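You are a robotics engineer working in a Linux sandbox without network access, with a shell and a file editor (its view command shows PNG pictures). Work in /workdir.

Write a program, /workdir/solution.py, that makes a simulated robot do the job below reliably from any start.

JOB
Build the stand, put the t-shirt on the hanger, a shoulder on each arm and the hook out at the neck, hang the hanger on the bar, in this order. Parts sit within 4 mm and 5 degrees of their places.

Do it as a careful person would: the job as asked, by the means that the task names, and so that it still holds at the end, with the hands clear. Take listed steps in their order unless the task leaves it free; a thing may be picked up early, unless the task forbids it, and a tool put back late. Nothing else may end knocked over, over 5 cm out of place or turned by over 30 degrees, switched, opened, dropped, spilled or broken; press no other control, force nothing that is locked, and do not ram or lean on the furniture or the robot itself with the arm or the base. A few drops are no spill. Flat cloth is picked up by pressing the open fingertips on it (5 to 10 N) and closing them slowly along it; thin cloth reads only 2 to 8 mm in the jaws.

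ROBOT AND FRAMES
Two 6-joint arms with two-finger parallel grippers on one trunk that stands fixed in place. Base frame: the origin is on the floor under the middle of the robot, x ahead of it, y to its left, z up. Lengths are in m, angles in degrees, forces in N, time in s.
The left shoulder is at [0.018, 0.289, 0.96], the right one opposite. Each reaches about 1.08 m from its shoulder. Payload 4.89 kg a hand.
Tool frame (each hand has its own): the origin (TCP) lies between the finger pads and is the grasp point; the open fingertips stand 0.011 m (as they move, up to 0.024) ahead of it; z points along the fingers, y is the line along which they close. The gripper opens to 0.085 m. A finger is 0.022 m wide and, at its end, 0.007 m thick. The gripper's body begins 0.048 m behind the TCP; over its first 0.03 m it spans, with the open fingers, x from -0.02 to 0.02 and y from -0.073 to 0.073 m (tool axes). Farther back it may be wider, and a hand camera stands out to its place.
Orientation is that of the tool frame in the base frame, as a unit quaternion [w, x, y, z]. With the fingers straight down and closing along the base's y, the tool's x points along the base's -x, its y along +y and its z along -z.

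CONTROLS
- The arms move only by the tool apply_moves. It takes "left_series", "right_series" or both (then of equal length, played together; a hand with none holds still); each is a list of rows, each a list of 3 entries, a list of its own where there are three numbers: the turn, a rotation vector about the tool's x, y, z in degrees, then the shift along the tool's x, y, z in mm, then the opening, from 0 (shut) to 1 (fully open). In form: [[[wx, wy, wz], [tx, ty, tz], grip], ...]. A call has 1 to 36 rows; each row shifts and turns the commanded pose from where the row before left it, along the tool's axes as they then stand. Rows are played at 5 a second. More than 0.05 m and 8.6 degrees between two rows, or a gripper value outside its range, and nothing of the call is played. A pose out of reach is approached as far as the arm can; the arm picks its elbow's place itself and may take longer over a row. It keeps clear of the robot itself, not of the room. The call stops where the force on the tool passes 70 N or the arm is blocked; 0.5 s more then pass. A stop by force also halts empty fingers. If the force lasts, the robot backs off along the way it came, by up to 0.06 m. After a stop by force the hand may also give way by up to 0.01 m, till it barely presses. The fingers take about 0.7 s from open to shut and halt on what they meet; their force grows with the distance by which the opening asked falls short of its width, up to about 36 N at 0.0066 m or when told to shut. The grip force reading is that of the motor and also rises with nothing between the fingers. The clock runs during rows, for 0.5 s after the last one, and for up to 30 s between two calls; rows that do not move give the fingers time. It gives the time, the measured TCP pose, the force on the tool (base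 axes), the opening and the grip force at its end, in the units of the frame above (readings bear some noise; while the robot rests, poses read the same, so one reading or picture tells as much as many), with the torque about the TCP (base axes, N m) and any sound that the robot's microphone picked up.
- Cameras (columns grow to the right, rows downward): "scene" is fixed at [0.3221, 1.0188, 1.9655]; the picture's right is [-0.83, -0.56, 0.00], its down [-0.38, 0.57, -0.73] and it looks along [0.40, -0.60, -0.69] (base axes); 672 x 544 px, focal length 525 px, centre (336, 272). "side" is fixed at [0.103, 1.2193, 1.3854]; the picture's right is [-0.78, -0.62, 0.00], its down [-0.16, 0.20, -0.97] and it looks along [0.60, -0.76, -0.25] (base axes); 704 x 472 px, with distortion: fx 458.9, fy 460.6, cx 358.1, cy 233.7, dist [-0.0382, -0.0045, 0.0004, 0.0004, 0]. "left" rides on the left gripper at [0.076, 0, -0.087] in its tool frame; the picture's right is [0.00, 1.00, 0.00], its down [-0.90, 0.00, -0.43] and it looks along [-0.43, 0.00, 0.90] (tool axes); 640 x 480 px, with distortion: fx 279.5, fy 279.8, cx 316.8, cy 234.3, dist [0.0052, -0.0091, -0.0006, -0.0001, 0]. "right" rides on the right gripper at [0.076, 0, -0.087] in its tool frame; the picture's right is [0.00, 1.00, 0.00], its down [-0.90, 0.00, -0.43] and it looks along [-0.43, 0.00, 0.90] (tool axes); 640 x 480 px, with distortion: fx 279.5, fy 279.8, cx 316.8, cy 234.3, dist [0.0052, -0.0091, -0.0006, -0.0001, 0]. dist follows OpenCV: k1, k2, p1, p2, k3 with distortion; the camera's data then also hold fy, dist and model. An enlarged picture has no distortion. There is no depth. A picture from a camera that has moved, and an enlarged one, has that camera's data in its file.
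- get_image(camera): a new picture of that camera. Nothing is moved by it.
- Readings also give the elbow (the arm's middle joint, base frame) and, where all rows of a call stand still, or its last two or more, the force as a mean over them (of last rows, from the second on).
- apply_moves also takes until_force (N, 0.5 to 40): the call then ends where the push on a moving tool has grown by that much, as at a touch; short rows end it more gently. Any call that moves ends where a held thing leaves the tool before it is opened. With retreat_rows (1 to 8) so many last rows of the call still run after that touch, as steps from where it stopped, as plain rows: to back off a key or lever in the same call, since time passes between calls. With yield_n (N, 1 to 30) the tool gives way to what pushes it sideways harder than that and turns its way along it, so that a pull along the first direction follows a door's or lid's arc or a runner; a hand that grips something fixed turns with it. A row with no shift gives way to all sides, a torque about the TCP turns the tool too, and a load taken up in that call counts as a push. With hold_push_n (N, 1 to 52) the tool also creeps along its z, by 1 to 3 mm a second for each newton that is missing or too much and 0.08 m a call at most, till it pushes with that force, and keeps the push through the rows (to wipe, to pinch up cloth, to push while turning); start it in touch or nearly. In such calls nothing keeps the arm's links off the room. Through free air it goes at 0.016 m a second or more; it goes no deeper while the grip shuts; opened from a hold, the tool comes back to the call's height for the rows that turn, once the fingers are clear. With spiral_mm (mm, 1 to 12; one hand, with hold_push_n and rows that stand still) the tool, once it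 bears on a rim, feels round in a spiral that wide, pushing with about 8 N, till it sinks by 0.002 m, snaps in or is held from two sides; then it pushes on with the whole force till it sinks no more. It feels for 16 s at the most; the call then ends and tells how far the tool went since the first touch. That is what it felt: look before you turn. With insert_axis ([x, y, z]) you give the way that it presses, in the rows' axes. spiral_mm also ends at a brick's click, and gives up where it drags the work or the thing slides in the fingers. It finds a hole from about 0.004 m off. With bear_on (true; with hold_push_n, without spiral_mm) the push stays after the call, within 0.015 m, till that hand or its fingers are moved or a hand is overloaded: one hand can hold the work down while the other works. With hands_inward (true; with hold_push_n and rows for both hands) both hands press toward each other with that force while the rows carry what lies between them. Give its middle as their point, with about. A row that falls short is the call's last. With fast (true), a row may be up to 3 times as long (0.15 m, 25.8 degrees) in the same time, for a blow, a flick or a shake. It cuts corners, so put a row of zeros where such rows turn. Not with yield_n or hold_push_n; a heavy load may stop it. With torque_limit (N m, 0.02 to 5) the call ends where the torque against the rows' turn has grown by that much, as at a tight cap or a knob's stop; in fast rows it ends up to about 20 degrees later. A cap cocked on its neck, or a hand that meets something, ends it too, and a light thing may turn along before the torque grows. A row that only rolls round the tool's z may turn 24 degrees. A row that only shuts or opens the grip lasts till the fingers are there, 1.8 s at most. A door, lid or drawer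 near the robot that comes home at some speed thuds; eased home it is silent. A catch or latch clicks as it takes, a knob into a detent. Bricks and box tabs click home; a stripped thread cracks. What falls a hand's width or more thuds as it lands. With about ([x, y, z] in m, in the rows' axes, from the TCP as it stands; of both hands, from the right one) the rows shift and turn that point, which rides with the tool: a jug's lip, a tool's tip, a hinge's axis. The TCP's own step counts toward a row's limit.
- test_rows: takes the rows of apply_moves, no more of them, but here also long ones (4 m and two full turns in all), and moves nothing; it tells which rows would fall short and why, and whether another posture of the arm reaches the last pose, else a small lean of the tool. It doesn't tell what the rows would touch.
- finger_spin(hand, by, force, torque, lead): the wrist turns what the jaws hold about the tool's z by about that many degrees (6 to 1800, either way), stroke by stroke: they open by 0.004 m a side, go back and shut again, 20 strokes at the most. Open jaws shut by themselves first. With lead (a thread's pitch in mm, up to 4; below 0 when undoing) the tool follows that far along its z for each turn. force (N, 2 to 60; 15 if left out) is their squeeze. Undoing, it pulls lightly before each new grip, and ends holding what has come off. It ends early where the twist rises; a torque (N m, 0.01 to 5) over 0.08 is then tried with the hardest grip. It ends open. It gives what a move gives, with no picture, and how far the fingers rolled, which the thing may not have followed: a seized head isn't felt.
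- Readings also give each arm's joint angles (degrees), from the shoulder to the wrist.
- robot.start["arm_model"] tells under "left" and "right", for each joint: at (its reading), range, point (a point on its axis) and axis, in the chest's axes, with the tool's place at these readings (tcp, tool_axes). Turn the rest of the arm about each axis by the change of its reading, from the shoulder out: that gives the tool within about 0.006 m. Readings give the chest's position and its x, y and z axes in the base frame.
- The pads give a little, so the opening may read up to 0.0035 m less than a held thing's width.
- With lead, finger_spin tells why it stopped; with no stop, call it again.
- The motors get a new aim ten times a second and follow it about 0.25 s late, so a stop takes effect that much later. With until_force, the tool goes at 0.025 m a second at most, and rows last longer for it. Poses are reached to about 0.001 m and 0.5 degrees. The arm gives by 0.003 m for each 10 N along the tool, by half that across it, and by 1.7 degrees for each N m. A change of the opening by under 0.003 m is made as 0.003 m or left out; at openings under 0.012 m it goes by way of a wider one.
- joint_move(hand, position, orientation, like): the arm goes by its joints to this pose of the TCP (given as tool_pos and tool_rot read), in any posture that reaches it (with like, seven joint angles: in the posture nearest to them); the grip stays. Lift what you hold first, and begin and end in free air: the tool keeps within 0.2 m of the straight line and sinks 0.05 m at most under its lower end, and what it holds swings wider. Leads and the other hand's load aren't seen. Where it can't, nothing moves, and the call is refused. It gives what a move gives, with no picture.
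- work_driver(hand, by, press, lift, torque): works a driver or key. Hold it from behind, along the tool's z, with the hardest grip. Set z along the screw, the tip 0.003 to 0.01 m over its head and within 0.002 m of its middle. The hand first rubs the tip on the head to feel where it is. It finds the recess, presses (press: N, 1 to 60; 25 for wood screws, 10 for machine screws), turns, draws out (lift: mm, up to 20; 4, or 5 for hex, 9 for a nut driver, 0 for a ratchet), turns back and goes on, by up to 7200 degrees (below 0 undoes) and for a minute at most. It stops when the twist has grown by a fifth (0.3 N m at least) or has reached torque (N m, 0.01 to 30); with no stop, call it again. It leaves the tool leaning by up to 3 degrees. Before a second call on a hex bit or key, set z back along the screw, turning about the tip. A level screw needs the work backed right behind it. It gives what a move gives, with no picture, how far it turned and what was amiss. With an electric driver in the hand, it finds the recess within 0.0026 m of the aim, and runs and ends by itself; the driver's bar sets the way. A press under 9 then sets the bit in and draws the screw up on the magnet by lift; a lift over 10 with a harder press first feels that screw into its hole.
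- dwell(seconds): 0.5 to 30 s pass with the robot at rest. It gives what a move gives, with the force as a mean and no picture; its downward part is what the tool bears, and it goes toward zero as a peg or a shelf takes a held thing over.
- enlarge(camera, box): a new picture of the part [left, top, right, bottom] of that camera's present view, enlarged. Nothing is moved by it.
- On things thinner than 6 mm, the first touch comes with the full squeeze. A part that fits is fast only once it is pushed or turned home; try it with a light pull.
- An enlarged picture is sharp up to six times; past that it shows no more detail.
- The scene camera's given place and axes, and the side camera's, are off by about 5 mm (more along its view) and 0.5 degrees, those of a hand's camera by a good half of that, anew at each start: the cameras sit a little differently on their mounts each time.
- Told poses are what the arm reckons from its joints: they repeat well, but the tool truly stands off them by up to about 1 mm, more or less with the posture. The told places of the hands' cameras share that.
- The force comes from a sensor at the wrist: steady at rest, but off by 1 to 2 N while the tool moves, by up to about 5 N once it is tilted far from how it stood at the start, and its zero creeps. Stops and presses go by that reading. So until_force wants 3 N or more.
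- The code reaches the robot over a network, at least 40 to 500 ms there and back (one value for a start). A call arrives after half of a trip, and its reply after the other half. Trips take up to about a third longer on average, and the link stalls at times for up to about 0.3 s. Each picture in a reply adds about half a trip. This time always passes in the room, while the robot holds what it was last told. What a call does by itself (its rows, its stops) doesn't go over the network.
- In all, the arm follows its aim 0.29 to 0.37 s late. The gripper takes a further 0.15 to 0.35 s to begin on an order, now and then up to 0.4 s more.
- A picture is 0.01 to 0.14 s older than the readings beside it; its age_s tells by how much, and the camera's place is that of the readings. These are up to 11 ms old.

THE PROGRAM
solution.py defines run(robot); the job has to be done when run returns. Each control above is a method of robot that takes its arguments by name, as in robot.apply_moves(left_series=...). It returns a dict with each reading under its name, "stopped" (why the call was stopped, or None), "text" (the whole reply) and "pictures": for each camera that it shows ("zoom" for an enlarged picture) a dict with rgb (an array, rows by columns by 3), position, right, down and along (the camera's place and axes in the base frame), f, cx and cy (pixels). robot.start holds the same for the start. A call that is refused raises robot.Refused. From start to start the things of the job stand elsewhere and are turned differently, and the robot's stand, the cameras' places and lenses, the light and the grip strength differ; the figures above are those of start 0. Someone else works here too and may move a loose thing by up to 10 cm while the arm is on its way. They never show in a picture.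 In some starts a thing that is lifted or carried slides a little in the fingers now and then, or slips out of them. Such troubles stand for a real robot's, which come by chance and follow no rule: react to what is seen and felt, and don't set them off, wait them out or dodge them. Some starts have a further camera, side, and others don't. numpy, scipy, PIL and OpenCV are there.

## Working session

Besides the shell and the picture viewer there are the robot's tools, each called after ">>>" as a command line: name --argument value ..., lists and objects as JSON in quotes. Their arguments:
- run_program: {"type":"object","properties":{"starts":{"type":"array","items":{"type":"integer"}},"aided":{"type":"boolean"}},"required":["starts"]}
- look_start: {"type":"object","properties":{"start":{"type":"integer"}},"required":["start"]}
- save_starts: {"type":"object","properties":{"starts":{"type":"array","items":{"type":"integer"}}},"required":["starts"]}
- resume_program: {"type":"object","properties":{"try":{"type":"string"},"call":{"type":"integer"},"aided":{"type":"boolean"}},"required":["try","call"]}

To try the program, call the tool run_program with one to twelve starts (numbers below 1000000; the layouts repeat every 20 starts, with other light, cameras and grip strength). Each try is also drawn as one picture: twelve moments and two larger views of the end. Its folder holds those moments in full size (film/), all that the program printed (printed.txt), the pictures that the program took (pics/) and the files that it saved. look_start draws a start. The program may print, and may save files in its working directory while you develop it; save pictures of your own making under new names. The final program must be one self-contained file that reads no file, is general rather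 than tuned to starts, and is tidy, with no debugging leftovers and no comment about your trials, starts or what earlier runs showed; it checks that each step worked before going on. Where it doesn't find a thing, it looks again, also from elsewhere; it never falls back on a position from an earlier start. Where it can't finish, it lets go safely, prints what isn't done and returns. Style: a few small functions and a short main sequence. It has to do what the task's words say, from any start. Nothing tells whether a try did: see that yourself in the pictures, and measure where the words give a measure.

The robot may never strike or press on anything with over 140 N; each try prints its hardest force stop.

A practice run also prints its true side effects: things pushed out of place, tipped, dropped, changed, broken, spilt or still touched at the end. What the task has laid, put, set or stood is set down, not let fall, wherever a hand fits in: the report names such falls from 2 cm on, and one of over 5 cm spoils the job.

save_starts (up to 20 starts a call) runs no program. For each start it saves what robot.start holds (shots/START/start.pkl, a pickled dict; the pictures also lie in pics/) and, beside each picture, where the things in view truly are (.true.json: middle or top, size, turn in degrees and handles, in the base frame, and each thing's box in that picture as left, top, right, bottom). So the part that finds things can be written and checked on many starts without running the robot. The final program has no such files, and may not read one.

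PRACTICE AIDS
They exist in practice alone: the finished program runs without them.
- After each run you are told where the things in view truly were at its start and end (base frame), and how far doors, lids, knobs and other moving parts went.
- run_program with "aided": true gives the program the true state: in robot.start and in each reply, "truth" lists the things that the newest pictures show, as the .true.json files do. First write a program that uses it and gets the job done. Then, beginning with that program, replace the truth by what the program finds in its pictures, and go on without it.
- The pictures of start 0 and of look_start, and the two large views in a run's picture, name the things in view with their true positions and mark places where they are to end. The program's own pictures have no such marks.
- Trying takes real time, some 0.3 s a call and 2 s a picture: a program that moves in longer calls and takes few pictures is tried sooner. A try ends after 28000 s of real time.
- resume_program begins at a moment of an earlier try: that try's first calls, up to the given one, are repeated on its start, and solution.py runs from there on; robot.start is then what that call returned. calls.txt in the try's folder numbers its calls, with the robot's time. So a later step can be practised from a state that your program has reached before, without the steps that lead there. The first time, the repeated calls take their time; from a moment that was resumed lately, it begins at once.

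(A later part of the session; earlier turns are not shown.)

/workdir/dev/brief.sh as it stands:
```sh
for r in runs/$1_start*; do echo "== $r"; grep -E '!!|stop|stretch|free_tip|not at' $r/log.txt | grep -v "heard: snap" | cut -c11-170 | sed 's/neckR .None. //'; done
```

```bash
cd /workdir; ls; ls src dev; wc -l src/*; sh dev/brief.sh 040 | head -150
```

```text
__pycache__
build.sh
dev
exp
pics
runs
shots
solution.py
src
start0
dev:
barfit.py
barfit2.py
bench.py
brief.sh
clear.py
ed.py
fake.py
fits.py
g.sh
hfit.py
j_shirt_S2.py
j_shirt_planS.py
kin.py
lib.py
m.png
m2.png
mont.py
necks.py
patch.py
percept.py
pl.py
place.py
relocate.py
replay.py
scenes0.png
scenes1.png
shirtlog.py
short.py
show.py
src_018
src_022
src_024
src_025
src_025b
src_026
src_028
src_029
src_030
src_034
src_035
src_038
src_040
t1.py
upright.py
vf.py

src:
a_core.py
b_kin.py
c_cam.py
d_plan.py
e_parts.py
f_see.py
g_find.py
h_hold.py
i_stand.py
j_shirt.py
k_hanger.py
  196 src/a_core.py
   65 src/b_kin.py
   77 src/c_cam.py
  136 src/d_plan.py
   76 src/e_parts.py
  244 src/f_see.py
  191 src/g_find.py
  190 src/h_hold.py
  420 src/i_stand.py
  157 src/j_shirt.py
  327 src/k_hanger.py
 2079 total
== runs/040_start352
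t=162.2]    stop stopped in row 13 (left hand): the held thing left the tool; the commanded pose is now the measured one ['heard: thud'] 
t=162.2] !! the left hand did not get there: stopped in row 13 (left hand): the held thing left the tool; the commanded pose is now the measured one; trying aga
t=182.1]   not at its place: joiner unseen found 0 
t=201.1]    stop stopped in row 16 (left hand): the held thing left the tool; the commanded pose is now the measured one ['heard: thud'] 
t=201.1] !! the left hand did not get there: stopped in row 16 (left hand): the held thing left the tool; the commanded pose is now the measured one; trying aga
t=272.7]   not at its place: joiner unseen found 1 #29:91
t=1062.4] stretch gaps 0.008 0.002 tcp [213,16,-49] FL [23.26  0.52 -5.8 ] -> True
t=1071.5] free_tip gaps 0.008 0.002 tcp [213,14,-49] FL [23.95  0.8  -6.24] 
t=1194.9] !! the job is done 
== runs/040_start353
t=916.7] !! the right hand missed the knob; trying again 
t=1175.7] stretch gaps 0.0076 0.0016 tcp [213,18,-48] FL [23.09  0.65 -5.22] -> True
t=1175.7] free_tip gaps 0.0076 0.0016 tcp [213,18,-48] FL [23.09  0.65 -5.22] 
t=1317.1] !! the job is done 
== runs/040_start354
t=146.0] !! the tube finds no seat; trying again 
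t=158.1] !! the top of the right post is not seen where it should be; trying again #19:20 42 24 49
t=337.2] !! the top of the right post is not seen where it should be; trying again #64:58 22 64 28
t=353.5] !! the top of the right post is not seen where it should be; trying again #68:58 22 63 28
t=384.8] !! the top of the right post is not seen where it should be; trying again #72:60 22 67 27
t=433.2] !! the top of the right post is not seen where it should be; trying again #76:63 24 66 27
t=449.6] !! the top of the right post is not seen where it should be; trying again #80:58 22 66 27
t=466.6] !! the top of the right post is not seen where it should be; not done: build the stand, put the shirt on the hanger, hang the hanger on the bar, set th
== runs/040_start355
t=198.3]   not at its place: joiner unseen found 1 #28:48 92 63
t=200.3]   not at its place: joiner unseen found 1 #31:93 45
t=469.6]    stop stopped in row 5 (left hand): the held thing left the tool; the commanded pose is now the measured one [] 
t=469.6] !! the hook slipped; trying again 
t=505.7] !! the left hand missed the hook; trying again 
t=545.8]    stop stopped in row 4 (left hand): the held thing left the tool; the commanded pose is now the measured one [] 
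t=545.8] !! the left hand did not get there: stopped in row 4 (left hand): the held thing left the tool; the commanded pose is now the measured one; trying agai
t=1103.9] stretch gaps 0.0076 0.0016 tcp [211,17,-48] FL [25.52  0.4  -7.69] -> True
t=1103.9] free_tip gaps 0.0076 0.0016 tcp [211,17,-48] FL [25.52  0.4  -7.69] 
t=1291.6] !! the job is done 
== runs/040_start356
t=1050.0] stretch gaps 0.0069 0.0017 tcp [212,15,-48] FL [25.39  0.5  -6.31] -> True
t=1050.0] free_tip gaps 0.0069 0.0017 tcp [212,15,-48] FL [25.39  0.5  -6.31] 
t=1135.0] !! the shirt is not seen under the bar; not done: hang the hanger on the bar, set the loaded stand true 
== runs/040_start357
t=1051.1] stretch gaps 0.0077 0.0016 tcp [212,17,-49] FL [22.82  1.28 -6.96] -> True
t=1060.7] free_tip gaps 0.0077 0.0016 tcp [212,16,-49] FL [22.18  1.32 -6.69] 
t=1173.5] !! the job is done 
== runs/040_start358
t=214.6]   not at its place: joiner unseen found 1 #36:93
t=805.4]    stop stopped in row 5 (right hand): the held thing left the tool; the commanded pose is now the measured one [] home z 1.4316 F [-2.5 -1.3  2. ]
t=805.4] !! the knob slipped; trying again 
t=1051.0] stretch gaps 0.0104 0.0022 tcp [214,18,-58] FL [18.96  1.71 -1.62] -> True
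t=1060.7] free_tip gaps 0.0076 0.0022 tcp [212,18,-48] FL [25.43  0.36 -6.66] 
t=1146.8] !! the shirt is not seen under the bar; not done: hang the hanger on the bar, set the loaded stand true 
== runs/040_start359
t=390.5] !! the right hand missed the hook; trying again 
t=434.8]    stop stopped in row 7 (right hand): the held thing left the tool; the commanded pose is now the measured one [] 
t=434.8] !! the right hand did not get there: stopped in row 7 (right hand): the held thing left the tool; the commanded pose is now the measured one; trying ag
t=907.4] !! the bar is rolled too far in the hand; trying again #86:82 79
t=1269.0] stretch gaps 0.0067 0.0021 tcp [213,16,-48] FL [22.    0.81 -6.14] -> True
t=1269.0] free_tip gaps 0.0067 0.0021 tcp [213,16,-48] FL [22.    0.81 -6.14] 
t=1367.4] !! the job is done 
== runs/040_start360
t=573.9]   not at its place: head unseen found 0 #77:66
t=934.7] !! the neck is not in sight; trying again 
t=1005.3] !! the neck is not in sight; trying again 
t=1068.9] !! the neck is not in sight; trying again 
t=1134.2] !! the neck is not in sight; trying again 
t=1197.7] !! the neck is not in sight; trying again 
t=1262.7] !! the neck is not in sight; trying again 
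t=1327.3] !! the neck is not in sight; trying again 
t=1416.4] !! the neck is not in sight; trying again 
t=1503.7] !! LATE 
== runs/040_start361
t=194.8]   not at its place: joiner unseen found 0 #28:44 62
t=520.6]   not at its place: head unseen found 1 
t=527.4]   not at its place: head unseen found 0 
t=991.0] stretch gaps 0.0067 0.0017 tcp [211,16,-48] FL [24.23  0.63 -7.11] -> True
t=991.0] free_tip gaps 0.0067 0.0017 tcp [211,16,-48] FL [24.23  0.63 -7.11] 
t=1154.3] !! the job is done 
== runs/040_start363
t=1074.2] stretch gaps 0.0072 0.0015 tcp [211,17,-47] FL [24.9   2.42 -7.59] -> True
t=1074.2] free_tip gaps 0.0072 0.0015 tcp [211,17,-47] FL [24.9   2.42 -7.59] 
t=1197.2] !! the job is done 
== runs/040_start366
t=208.5]   not at its place: joiner unseen found 1 #28:93
t=1056.3] stretch gaps 0.0084 0.0036 tcp [213,17,-48] FL [23.5  -0.34 -5.55] -> True
t=1066.2] free_tip gaps 0.0079 0.0036 tcp [212,16,-48] FL [22.15 -0.28 -5.51] 
t=1174.5] !! the job is done 
```

```bash
cd /workdir; cat src/a_core.py src/c_cam.py src/d_plan.py src/e_parts.py
```

```text
from contextlib import contextmanager, suppress
from itertools import chain as iter_chain, product

import numpy as np
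import cv2
from scipy import ndimage
from scipy.spatial.distance import cdist
from scipy.spatial.transform import Rotation

HANDS = ('left', 'right')
OTHER = {'left': 'right', 'right': 'left'}
SIDE = {'left': 1, 'right': -1}
X, Y, Z = np.eye(3)
SPAN = 0.085


class Failed(Exception):
    """A step did not work."""


def unit(v):
    return np.asarray(v, float) / np.linalg.norm(v)


def turn(axis, degrees):
    return Rotation.from_rotvec(unit(axis) * np.radians(degrees)).as_matrix()


def frame(p, R=np.eye(3)):
    T = np.eye(4)
    T[:3, :3], T[:3, 3] = R, p
    return T


def aim(p, along, camera_side):
    """Tool pose at p with the fingers along `along` and the camera toward `camera_side`."""
    z = unit(along)
    y = unit(np.cross(z, camera_side))
    return frame(p, np.column_stack([np.cross(y, z), y, z]))


def tool(p, yaw=0.0, lean=0.0, roll=0.0):
    """Tool pose: fingers down, leaned by `lean` toward the heading `yaw`, rolled about themselves."""
    return frame(p, turn(Z, yaw) @ turn(Y, 180 - lean) @ turn(Z, roll))


def shifted(T, d):
    return frame(T[:3, 3] + d, T[:3, :3])


def heading(degrees):
    return np.array([np.cos(np.radians(degrees)), np.sin(np.radians(degrees)), 0.0])


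def yaw_of(v):
    return float(np.degrees(np.arctan2(v[1], v[0])))


def wrap(degrees, period=360):
    return (degrees + period / 2) % period - period / 2


def angle_between(A, B):
    return float(np.degrees(Rotation.from_matrix(A[:3, :3].T @ B[:3, :3]).magnitude()))


def blend(A, B, s):
    w = Rotation.from_matrix(A[:3, :3].T @ B[:3, :3]).as_rotvec()
    return frame(A[:3, 3] + s * (B[:3, 3] - A[:3, 3]), A[:3, :3] @ Rotation.from_rotvec(w * s).as_matrix())


def steps_between(A, B, step, swing):
    return max(1, int(np.ceil(max(np.linalg.norm(B[:3, 3] - A[:3, 3]) / step, angle_between(A, B) / swing))))


def choose(options, rate, trouble):
    """The first option that rates well, else the best one that is possible at all."""
    best, top = None, 0
    for option in options:
        score = rate(option)
        if score >= 0.7:
            return option
        if score > top:
            best, top = option, score
    if not top:
        raise Failed(trouble)
    return best


def retry(rig, step, times):
    for attempt in range(times - 1):
        try:
            return step(rig, attempt)
        except Failed as trouble:
            print(f'{trouble}; trying again')
    return step(rig, times - 1)


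def rows_of(start, poses, grip):
    rows = []
    for k, T in enumerate(poses):
        D = np.linalg.inv(start) @ T
        rows.append([np.degrees(Rotation.from_matrix(D[:3, :3]).as_rotvec()).tolist(), (D[:3, 3] * 1000).tolist(),
                     float(grip[k] if np.ndim(grip) else grip)])
        start = T
    return rows


class Rig:
    """The robot, its last readings and what it knows of the things round it."""

    def __init__(self, robot):
        self.robot = robot
        self.now = dict(robot.start)
        self.fixed = {}
        self.loose = []
        self.misses = []
        self.snaps = 0
        self.held = dict.fromkeys(HANDS)
        self.sockets = {}
        self.sleeve = self.hanger_rest = None
        self.random = np.random.default_rng(0)
        self.mounts = {h: np.zeros(3) for h in HANDS}
        self.grip = dict.fromkeys(HANDS, 1.0)

    def call(self, name, **args):
        try:
            reply = getattr(self.robot, name)(**args)
        except self.robot.Refused as refusal:
            raise Failed(f'the robot refused {name}: {refusal}') from None
        self.now.update(reply)
        self.snaps += 'snap' in reply['text']
        return reply

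    def pose(self, hand):
        w, x, y, z = self.now[hand + '_tool_rot']
        return frame(self.now[hand + '_tool_pos'], Rotation.from_quat([x, y, z, w]).as_matrix())

    def gap(self, hand):
        return self.now[hand + '_finger_gap']

    def force(self, hand):
        return np.array(self.now[hand + '_force'])

    def torque(self, hand):
        return np.array(self.now[hand + '_torque'])

    def joints(self, hand):
        return np.delete(np.array(self.now[hand + '_joint angles']), 2)

    def play(self, paths, grips=None, **options):
        """Plays equally long lists of poses; returns why it was stopped, or None."""
        self.grip.update(grips or {})
        rows = {h: rows_of(self.pose(h), path, self.grip[h]) for h, path in paths.items()}
        for h in paths:
            self.grip[h] = rows[h][-1][2]
        count = len(next(iter(rows.values())))
        for k in range(0, count, 36):
            reply = self.call('apply_moves', **{h + '_series': r[k:k + 36] for h, r in rows.items()}, **options)
            if reply['stopped']:
                return reply['stopped']
        return None

    def move(self, step=0.04, swing=8.0, rest=0, grips=None, options=None, **goals):
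        """Straight moves through one pose or a list of poses for each hand named."""
        goals = {h: (g if isinstance(g, list) else [g]) for h, g in goals.items()}
        at = {h: self.pose(h) for h in goals}
        paths = {h: [] for h in goals}
        for k in range(len(next(iter(goals.values())))):
            n = max(steps_between(at[h], goals[h][k], step, swing) for h in goals)
            for h in goals:
                paths[h] += [blend(at[h], goals[h][k], (i + 1) / n) for i in range(n)]
                at[h] = goals[h][k]
        for h in goals:
            paths[h] += [at[h]] * rest
        return self.play(paths, grips, **(options or {}))

    def go(self, hand, goal, **args):
        return self.move(**{hand: goal}, **args)

    def jaws(self, hand, opening, rows=3):
        self.play({hand: [self.pose(hand)] * rows}, {hand: opening})
        return self.gap(hand)

    def picture(self, camera, box=None):
        """A picture, with the camera's place corrected and a mask of what the robot doesn't hide."""
        if box is None:
            pic = self.call('get_image', camera=camera)['pictures'][camera]
        else:
            pic = self.call('enlarge', camera=camera, box=[int(v) for v in box])['pictures']['zoom']
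        pic = {key: np.array(value) if isinstance(value, list) else value for key, value in pic.items()}
        balls = [arm_balls(h, self.joints(h), self.gap(h), NOTHING) for h in HANDS if h != camera]
        if camera in HANDS:
            pic['position'] = pic['position'] + self.pose(camera)[:3, :3] @ self.mounts[camera]
            balls.append(carried(self.pose(camera), np.vstack([HAND_BALLS[[2, 5, 6, 7]], finger_balls(self.gap(camera))])))
        return dict(pic, clear=clear_of(pic, np.vstack(balls)))


# ---------------------------------------------------------------- cameras

LENS = np.array([0.076, 0.0, -0.087])


def axes_of(pic):
    return np.array([pic['right'], pic['down'], pic['along']], float)


def lens_of(pic):
    K = np.array([[pic['f'], 0, pic['cx']], [0, pic.get('fy', pic['f']), pic['cy']], [0, 0, 1.0]])
    return K, np.array(pic.get('dist', np.zeros(5)), float)


def project(pic, points):
    """Pixel coordinates (pixel centres at whole numbers) of points in the base frame."""
    c = (np.asarray(points, float) - pic['position']) @ axes_of(pic).T
    K, (k1, k2, p1, p2, k3) = lens_of(pic)
    depth = np.maximum(c[..., 2], 1e-4)
    x, y = c[..., 0] / depth, c[..., 1] / depth
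    r2 = np.minimum(x * x + y * y, 3.0)
    gain = 1 + r2 * (k1 + r2 * (k2 + r2 * k3))
    u = x * gain + 2 * p1 * x * y + p2 * (r2 + 2 * x * x)
    v = y * gain + p1 * (r2 + 2 * y * y) + 2 * p2 * x * y
    return np.stack([K[0, 0] * u + K[0, 2], K[1, 1] * v + K[1, 2]], -1) - 0.5


def rays(pic, pixels):
    pixels = np.asarray(pixels, float)
    flat = cv2.undistortPoints(pixels.reshape(-1, 1, 2) + 0.5, *lens_of(pic)).reshape(-1, 2)
    d = np.column_stack([flat, np.ones(len(flat))]) @ axes_of(pic)
    return (d / np.linalg.norm(d, axis=1, keepdims=True)).reshape(pixels.shape[:-1] + (3,))


def on_level(pic, pixels, z):
    d = rays(pic, pixels)
    return pic['position'] + d * ((z - pic['position'][2]) / d[..., 2:])


def camera_at(rig, hand, T):
    R = T[:3, :3]
    return dict(rig.robot.start['pictures'][hand], position=T[:3, 3] + R @ LENS, right=R @ Y,
                down=R @ [-0.903, 0, -0.43], along=R @ [-0.43, 0, 0.903])


def in_view(pic, point):
    """Whether a hand camera shows a point, and not behind the gripper's body."""
    u, v = project(pic, point)
    return bool(25 < u < 615 and 25 < v < 350)


def zoom_on(rig, camera, point, size):
    """Enlarged picture of a field `size` metres wide round a point."""
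    pic = camera_at(rig, camera, rig.pose(camera)) if camera in HANDS else rig.robot.start['pictures'][camera]
    full = np.array(pic['rgb'].shape[1::-1])
    half = full / 2 * np.clip(size * pic['f'] / np.linalg.norm(point - pic['position']) / full[0], 1 / 6, 1)
    middle = np.clip(project(pic, point), half, full - half)
    return rig.picture(camera, np.round(np.r_[middle - half, middle + half]))


def sighting(target, distance, yaw, lean, roll=0, off=5):
    """Tool pose whose camera sees a target along a heading and lean, `off` degrees aside of the fingers' line."""
    R = tool(target, yaw, lean, roll)[:3, :3]
    return frame(target - distance * R[:, 2] - R @ turn(Y, off) @ LENS, R @ turn(Y, off))


def clear_of(pic, balls):
    """1 where none of the balls covers the picture."""
    mask = np.ones(pic['rgb'].shape[:2], np.float32)
    for ball in balls:
        towards = ball[:3] - pic['position']
        if towards @ pic['along'] > ball[3]:
            rim = project(pic, ball[:3] + (ball[3] + 0.003) * spokes(towards, 12))
            cv2.fillConvexPoly(mask, np.clip(rim, -9999, 9999).astype(np.int32), 0)
    return mask


# ---------------------------------------------------------------- keeping clear

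TABLE = 0.72
ARM_BALLS = ((0, 1, 7, 0.06), (1, 2, 2, 0.065), (2, 3, 8, 0.045), (3, 4, 3, 0.078), (4, 5, 3, 0.055))
HAND_BALLS = np.array([[0, 0, -0.19, 0.045], [0, 0, -0.145, 0.045], [0, 0, -0.105, 0.04], [0.081, 0, -0.098, 0.033],
                       [0.05, 0, -0.125, 0.03], [0, 0, -0.068, 0.022], [0, 0.036, -0.07, 0.024], [0, -0.036, -0.07, 0.024],
                       [0, 0.058, -0.068, 0.016], [0, -0.058, -0.068, 0.016], [-0.034, 0, -0.098, 0.027]])
TRUNK = np.array([[0, y, z, 0.17] for y in (-0.2, 0, 0.2) for z in (0.75, 0.9)])
NOTHING = np.zeros((0, 4))


def chain(a, b, radius, count=None):
    """Balls (x, y, z, radius) along a line."""
    count = count or int(np.linalg.norm(np.subtract(b, a)) / 0.015) + 2
    return np.column_stack([np.linspace(a, b, count), np.full(count, radius)])


def carried(T, balls):
    return np.column_stack([balls[:, :3] @ T[:3, :3].T + T[:3, 3], balls[:, 3]])


def finger_balls(gap):
    return np.array([[0, s * (gap / 2 + y), z, r] for s in (1, -1)
                     for y, z, r in ((0.003, 0.008, 0.011), (0.005, -0.012, 0.012), (0.015, -0.038, 0.016))])


def arm_balls(hand, q, gap, load):
    T, p = links(hand, q)
    own = carried(T, np.vstack([HAND_BALLS, finger_balls(gap), load]))
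    return np.vstack([chain(p[a], p[b], r, n) for a, b, n, r in ARM_BALLS] + [own])


def distances(balls, others):
    """For each ball, the free distance to the nearest of the others."""
    if not len(others):
        return np.ones(len(balls))
    return (cdist(balls[:, :3], others[:, :3]) - others[:, 3]).min(1) - balls[:, 3]


def load_of(rig, hand):
    return rig.held[hand].balls() if rig.held[hand] else NOTHING


def outward(hand, point):
    """The heading from a shoulder to a point."""
    return yaw_of(point - SHOULDER * [1, SIDE[hand], 1])


class Room:
    """What one arm has to keep clear of: the table, the things on it and the other arm."""

    def __init__(self, rig, hand, gap=None, load=None, beside=None, without=()):
        other = OTHER[hand]
        self.hand = hand
        self.gap = rig.gap(hand) if gap is None else gap
        self.load = load_of(rig, hand) if load is None else load
        self.things = np.vstack([NOTHING] + [balls for name, balls in rig.fixed.items() if name not in without]
                                + [part.balls() for part in rig.loose if part not in without])
        self.arm = arm_balls(other, rig.joints(other), rig.gap(other), load_of(rig, other)) if beside is None else beside

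    def clearances(self, q):
        balls = arm_balls(self.hand, q, self.gap, self.load)
        return np.array([balls[:, 2] - balls[:, 3] - TABLE, distances(balls, self.things), distances(balls, self.arm),
                         np.r_[np.ones(12), distances(balls[12:], TRUNK)]])

    def ease(self, *poses):
        """1 where all poses are reached with room to spare, below 0 where one is not reached or collides."""
        worst = 1.0
        for T in poses:
            q = joints_for(self.hand, T)
            worst = min(worst, slack(q) / 15)
            if worst < 0:
                break
            worst = min(worst, (self.clearances(q).min(1) / [0.003, 0.005, 0.008, 0.03]).min())
        return worst


def route(room, start, goal):
    """Joint angles along a free way between two postures."""
    need = np.minimum(np.array([[0.11], [0.035], [0.05], [0.04]]), np.minimum(room.clearances(start), room.clearances(goal)))
    need -= np.clip(need / 4, 0.002, 0.01)
    least = min(slack(start), slack(goal), 1) - 1

    def between(a, b):
        return np.linspace(a, b, int(np.abs(b - a).max() / 1.5) + 2)[1:]

    def free(a, b):
        way = between(a, b)
        return all(slack(q) > least and (room.clearances(q) > need).all() for q in np.vstack([way[::-6], way]))

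    random = np.random.default_rng(0)
    low, high = LIMITS[:, 0] + 5, LIMITS[:, 1] - 5
    low[2], low[4], high[4] = 15, 25, 155
    trees = [[start]], [[goal]]
    for attempt in range(1500):
        mine, theirs = trees[attempt % 2], trees[1 - attempt % 2]
        branch = mine[random.integers(len(mine)) if attempt > 200 else 0]
        if attempt:
            via = branch[-1] + random.uniform(0, 0.7) * (theirs[0][0] - branch[-1])
            via = np.clip(via + random.normal(size=6) * min(4 + attempt / 6, 25), low, high)
            if not free(branch[-1], via):
                continue
            branch = branch + [via]
            mine.append(branch)
        for meeting in sorted(theirs, key=lambda b: np.abs(b[-1] - branch[-1]).sum())[:2]:
            if free(branch[-1], meeting[-1]):
                corners = (branch + meeting[::-1])[::-1 if attempt % 2 else 1]
                return np.vstack([between(a, b) for a, b in zip(corners, corners[1:])])
    raise Failed(f'the {room.hand} arm has no free way')


def travel(rig, hand, goal, opening=None, rest=0):
    """Brings a hand to a pose by a way that keeps clear of everything known."""
    end = joints_for(hand, goal)
    room = Room(rig, hand, gap=None if opening is None else max(rig.gap(hand), opening * SPAN))
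    if slack(end) < -8 or room.clearances(end)[:3].min() < -0.03:
        raise Failed(f'the {hand} hand cannot reach {goal[:3, 3].round(2)}')
    start = joints_for(hand, rig.pose(hand))
    poses = [links(hand, q)[0] for q in route(room, rig.joints(hand) if start is None else start, end)]
    path = [rig.pose(hand)]
    for T, following in zip(poses, poses[1:]):
        if steps_between(path[-1], following, 0.049, 8.5) > 1:
            path.append(T)
    stop = rig.go(hand, path[1:] + [goal], step=0.049, swing=8.5, rest=rest, grips=None if opening is None else {hand: opening})
    if stop or np.linalg.norm(rig.pose(hand)[:3, 3] - goal[:3, 3]) > 0.01:
        raise Failed(f'the {hand} hand did not get there: {stop}')


def park(rig, hand):
    home = tool([0.5, 0.5 * SIDE[hand], 1.12], 0, 20)
    if hand == 'left' and rig.held[hand] and rig.held[hand].kind == 'bar':
        home = tool([0.62, 0.45, 1.3], -5, 90, 90)
    if np.linalg.norm(rig.pose(hand)[:3, 3] - home[:3, 3]) > 0.02:
        travel(rig, hand, home)


# ---------------------------------------------------------------- the parts

def rod(a, b, radius):
    """A cylinder; plain numbers stand for heights on the part's own axis."""
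    return (a * Z if np.isscalar(a) else np.array(a, float)), (b * Z if np.isscalar(b) else np.array(b, float)), radius


def lying(radius, tilt=90):
    return frame([0, 0, radius], turn(Y, tilt))


# The hanger's wire as (x, z) from the middle of its stem; the hook opens toward x.
HANGER_ARM = [(0, -0.011), (0.048, -0.037), (0.17, -0.087), (0.18, -0.094), (0.183, -0.104), (0.179, -0.115), (0.168, -0.1215)]
HANGER_HOOK = [(0, -0.011), (0, 0.01), (-0.022, 0.042), (-0.0235, 0.054), (-0.018, 0.067), (-0.007, 0.074), (0.005, 0.074),
               (0.016, 0.068), (0.022, 0.056), (0.022, 0.046)]
HANGER_LINES = [[(x, -0.1215) for x in (-0.168, -0.056, 0.056, 0.168)], HANGER_ARM, [(-x, z) for x, z in HANGER_ARM], HANGER_HOOK]

# A part's own frame has its origin in the face that goes on first and z up, as it sits in the stand.
SOLIDS = {
    'tube': [rod(0, 0.335, 0.008)],
    'joiner': [rod(0, 0.076, 0.0125)],
    'hook': [rod(0, 0.014, 0.0135), rod([0.013, 0, 0.004], [0.047, 0, 0.004], 0.0038),
             rod([0.047, 0, 0.004], [0.06, 0, 0.02], 0.0038)],
    'head': [rod(0, 0.043, 0.0125), rod(0.043, 0.072, 0.004)],
    'bar': [rod([-0.186, 0, 0.008], [0.186, 0, 0.008], 0.008), rod([-0.2, 0, 0], [-0.2, 0, 0.016], 0.0135),
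            rod([0.2, 0, 0], [0.2, 0, 0.016], 0.0135)],
    'knob': [rod(0, 0.015, 0.0104), rod(0.015, 0.024, 0.0119), rod(0.024, 0.028, 0.0095), rod(0.028, 0.0312, 0.0052)],
    'hanger': [rod([a[0], 0, a[1]], [b[0], 0, b[1]], 0.0025) for line in HANGER_LINES for a, b in zip(line, line[1:])],
}
# The edges by which a held part is seen past the fingers.
ENDS = {
    'tube': [rod(0.045, 0, 0.008)],
    'joiner': [rod(0.035, 0, 0.0125)],
    'hook': [rod(0.014, 0, 0.0135), rod(0, 0.014, 0.0135)],
    'head': [rod(0.004, 0, 0.0125), rod(0.0001, 0, 0.0085), rod(0.026, 0.043, 0.0125)],
    'bar': [rod(0.016, 0, 0.0135), rod(0, 0.016, 0.0135)],
    'knob': [rod(0.008, 0, 0.0104), rod(0.0001, 0, 0.004)],
}
RESTS = {
    'tube': [lying(0.008)],
    'bar': [np.eye(4), frame(0.027 * Z, turn(X, 45)), frame(0.027 * Z, turn(X, -45))],
    'joiner': [np.eye(4), lying(0.0125)],
    'hook': [frame([0, 0, 0], turn(Y, 2)), frame([0, 0, 0.0135], turn(X, 90)), frame([0, 0, 0.0135], turn(X, -90)),
             frame([0, 0, 0.018], turn(Y, -8) @ turn(X, 180))],
    'head': [np.eye(4), lying(0.0125)],
    'knob': [lying(0.0104, 85), np.eye(4)],
}
KINDS = {'black': ['joiner'], 'white': ['head'], 'pink': ['hook', 'knob'], 'purple': ['hook', 'knob']}


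def placed(T, points):
    return np.asarray(points) @ T[:3, :3].T + T[:3, 3]


def spokes(axis, count):
    u = unit(np.cross(axis, X if abs(unit(axis)[0]) < 0.9 else Y))
    angles = np.linspace(0, 2 * np.pi, count, endpoint=False)[:, None]
    return np.cos(angles) * u + np.sin(angles) * np.cross(unit(axis), u)


def middle_of(kind, T):
    a, b, _ = SOLIDS[kind][0]
    return placed(T, (a + b) / 2)


class Part:
    """A part with its pose: in the base frame where it lies, in the tool frame while it is held."""

    def __init__(self, kind, pose, score=1.0):
        self.kind, self.pose, self.score = kind, pose, score
        self.middle = middle_of(kind, pose)

    def balls(self):
        return carried(self.pose, np.vstack([chain(a, b, r) for a, b, r in SOLIDS[self.kind]]))
```

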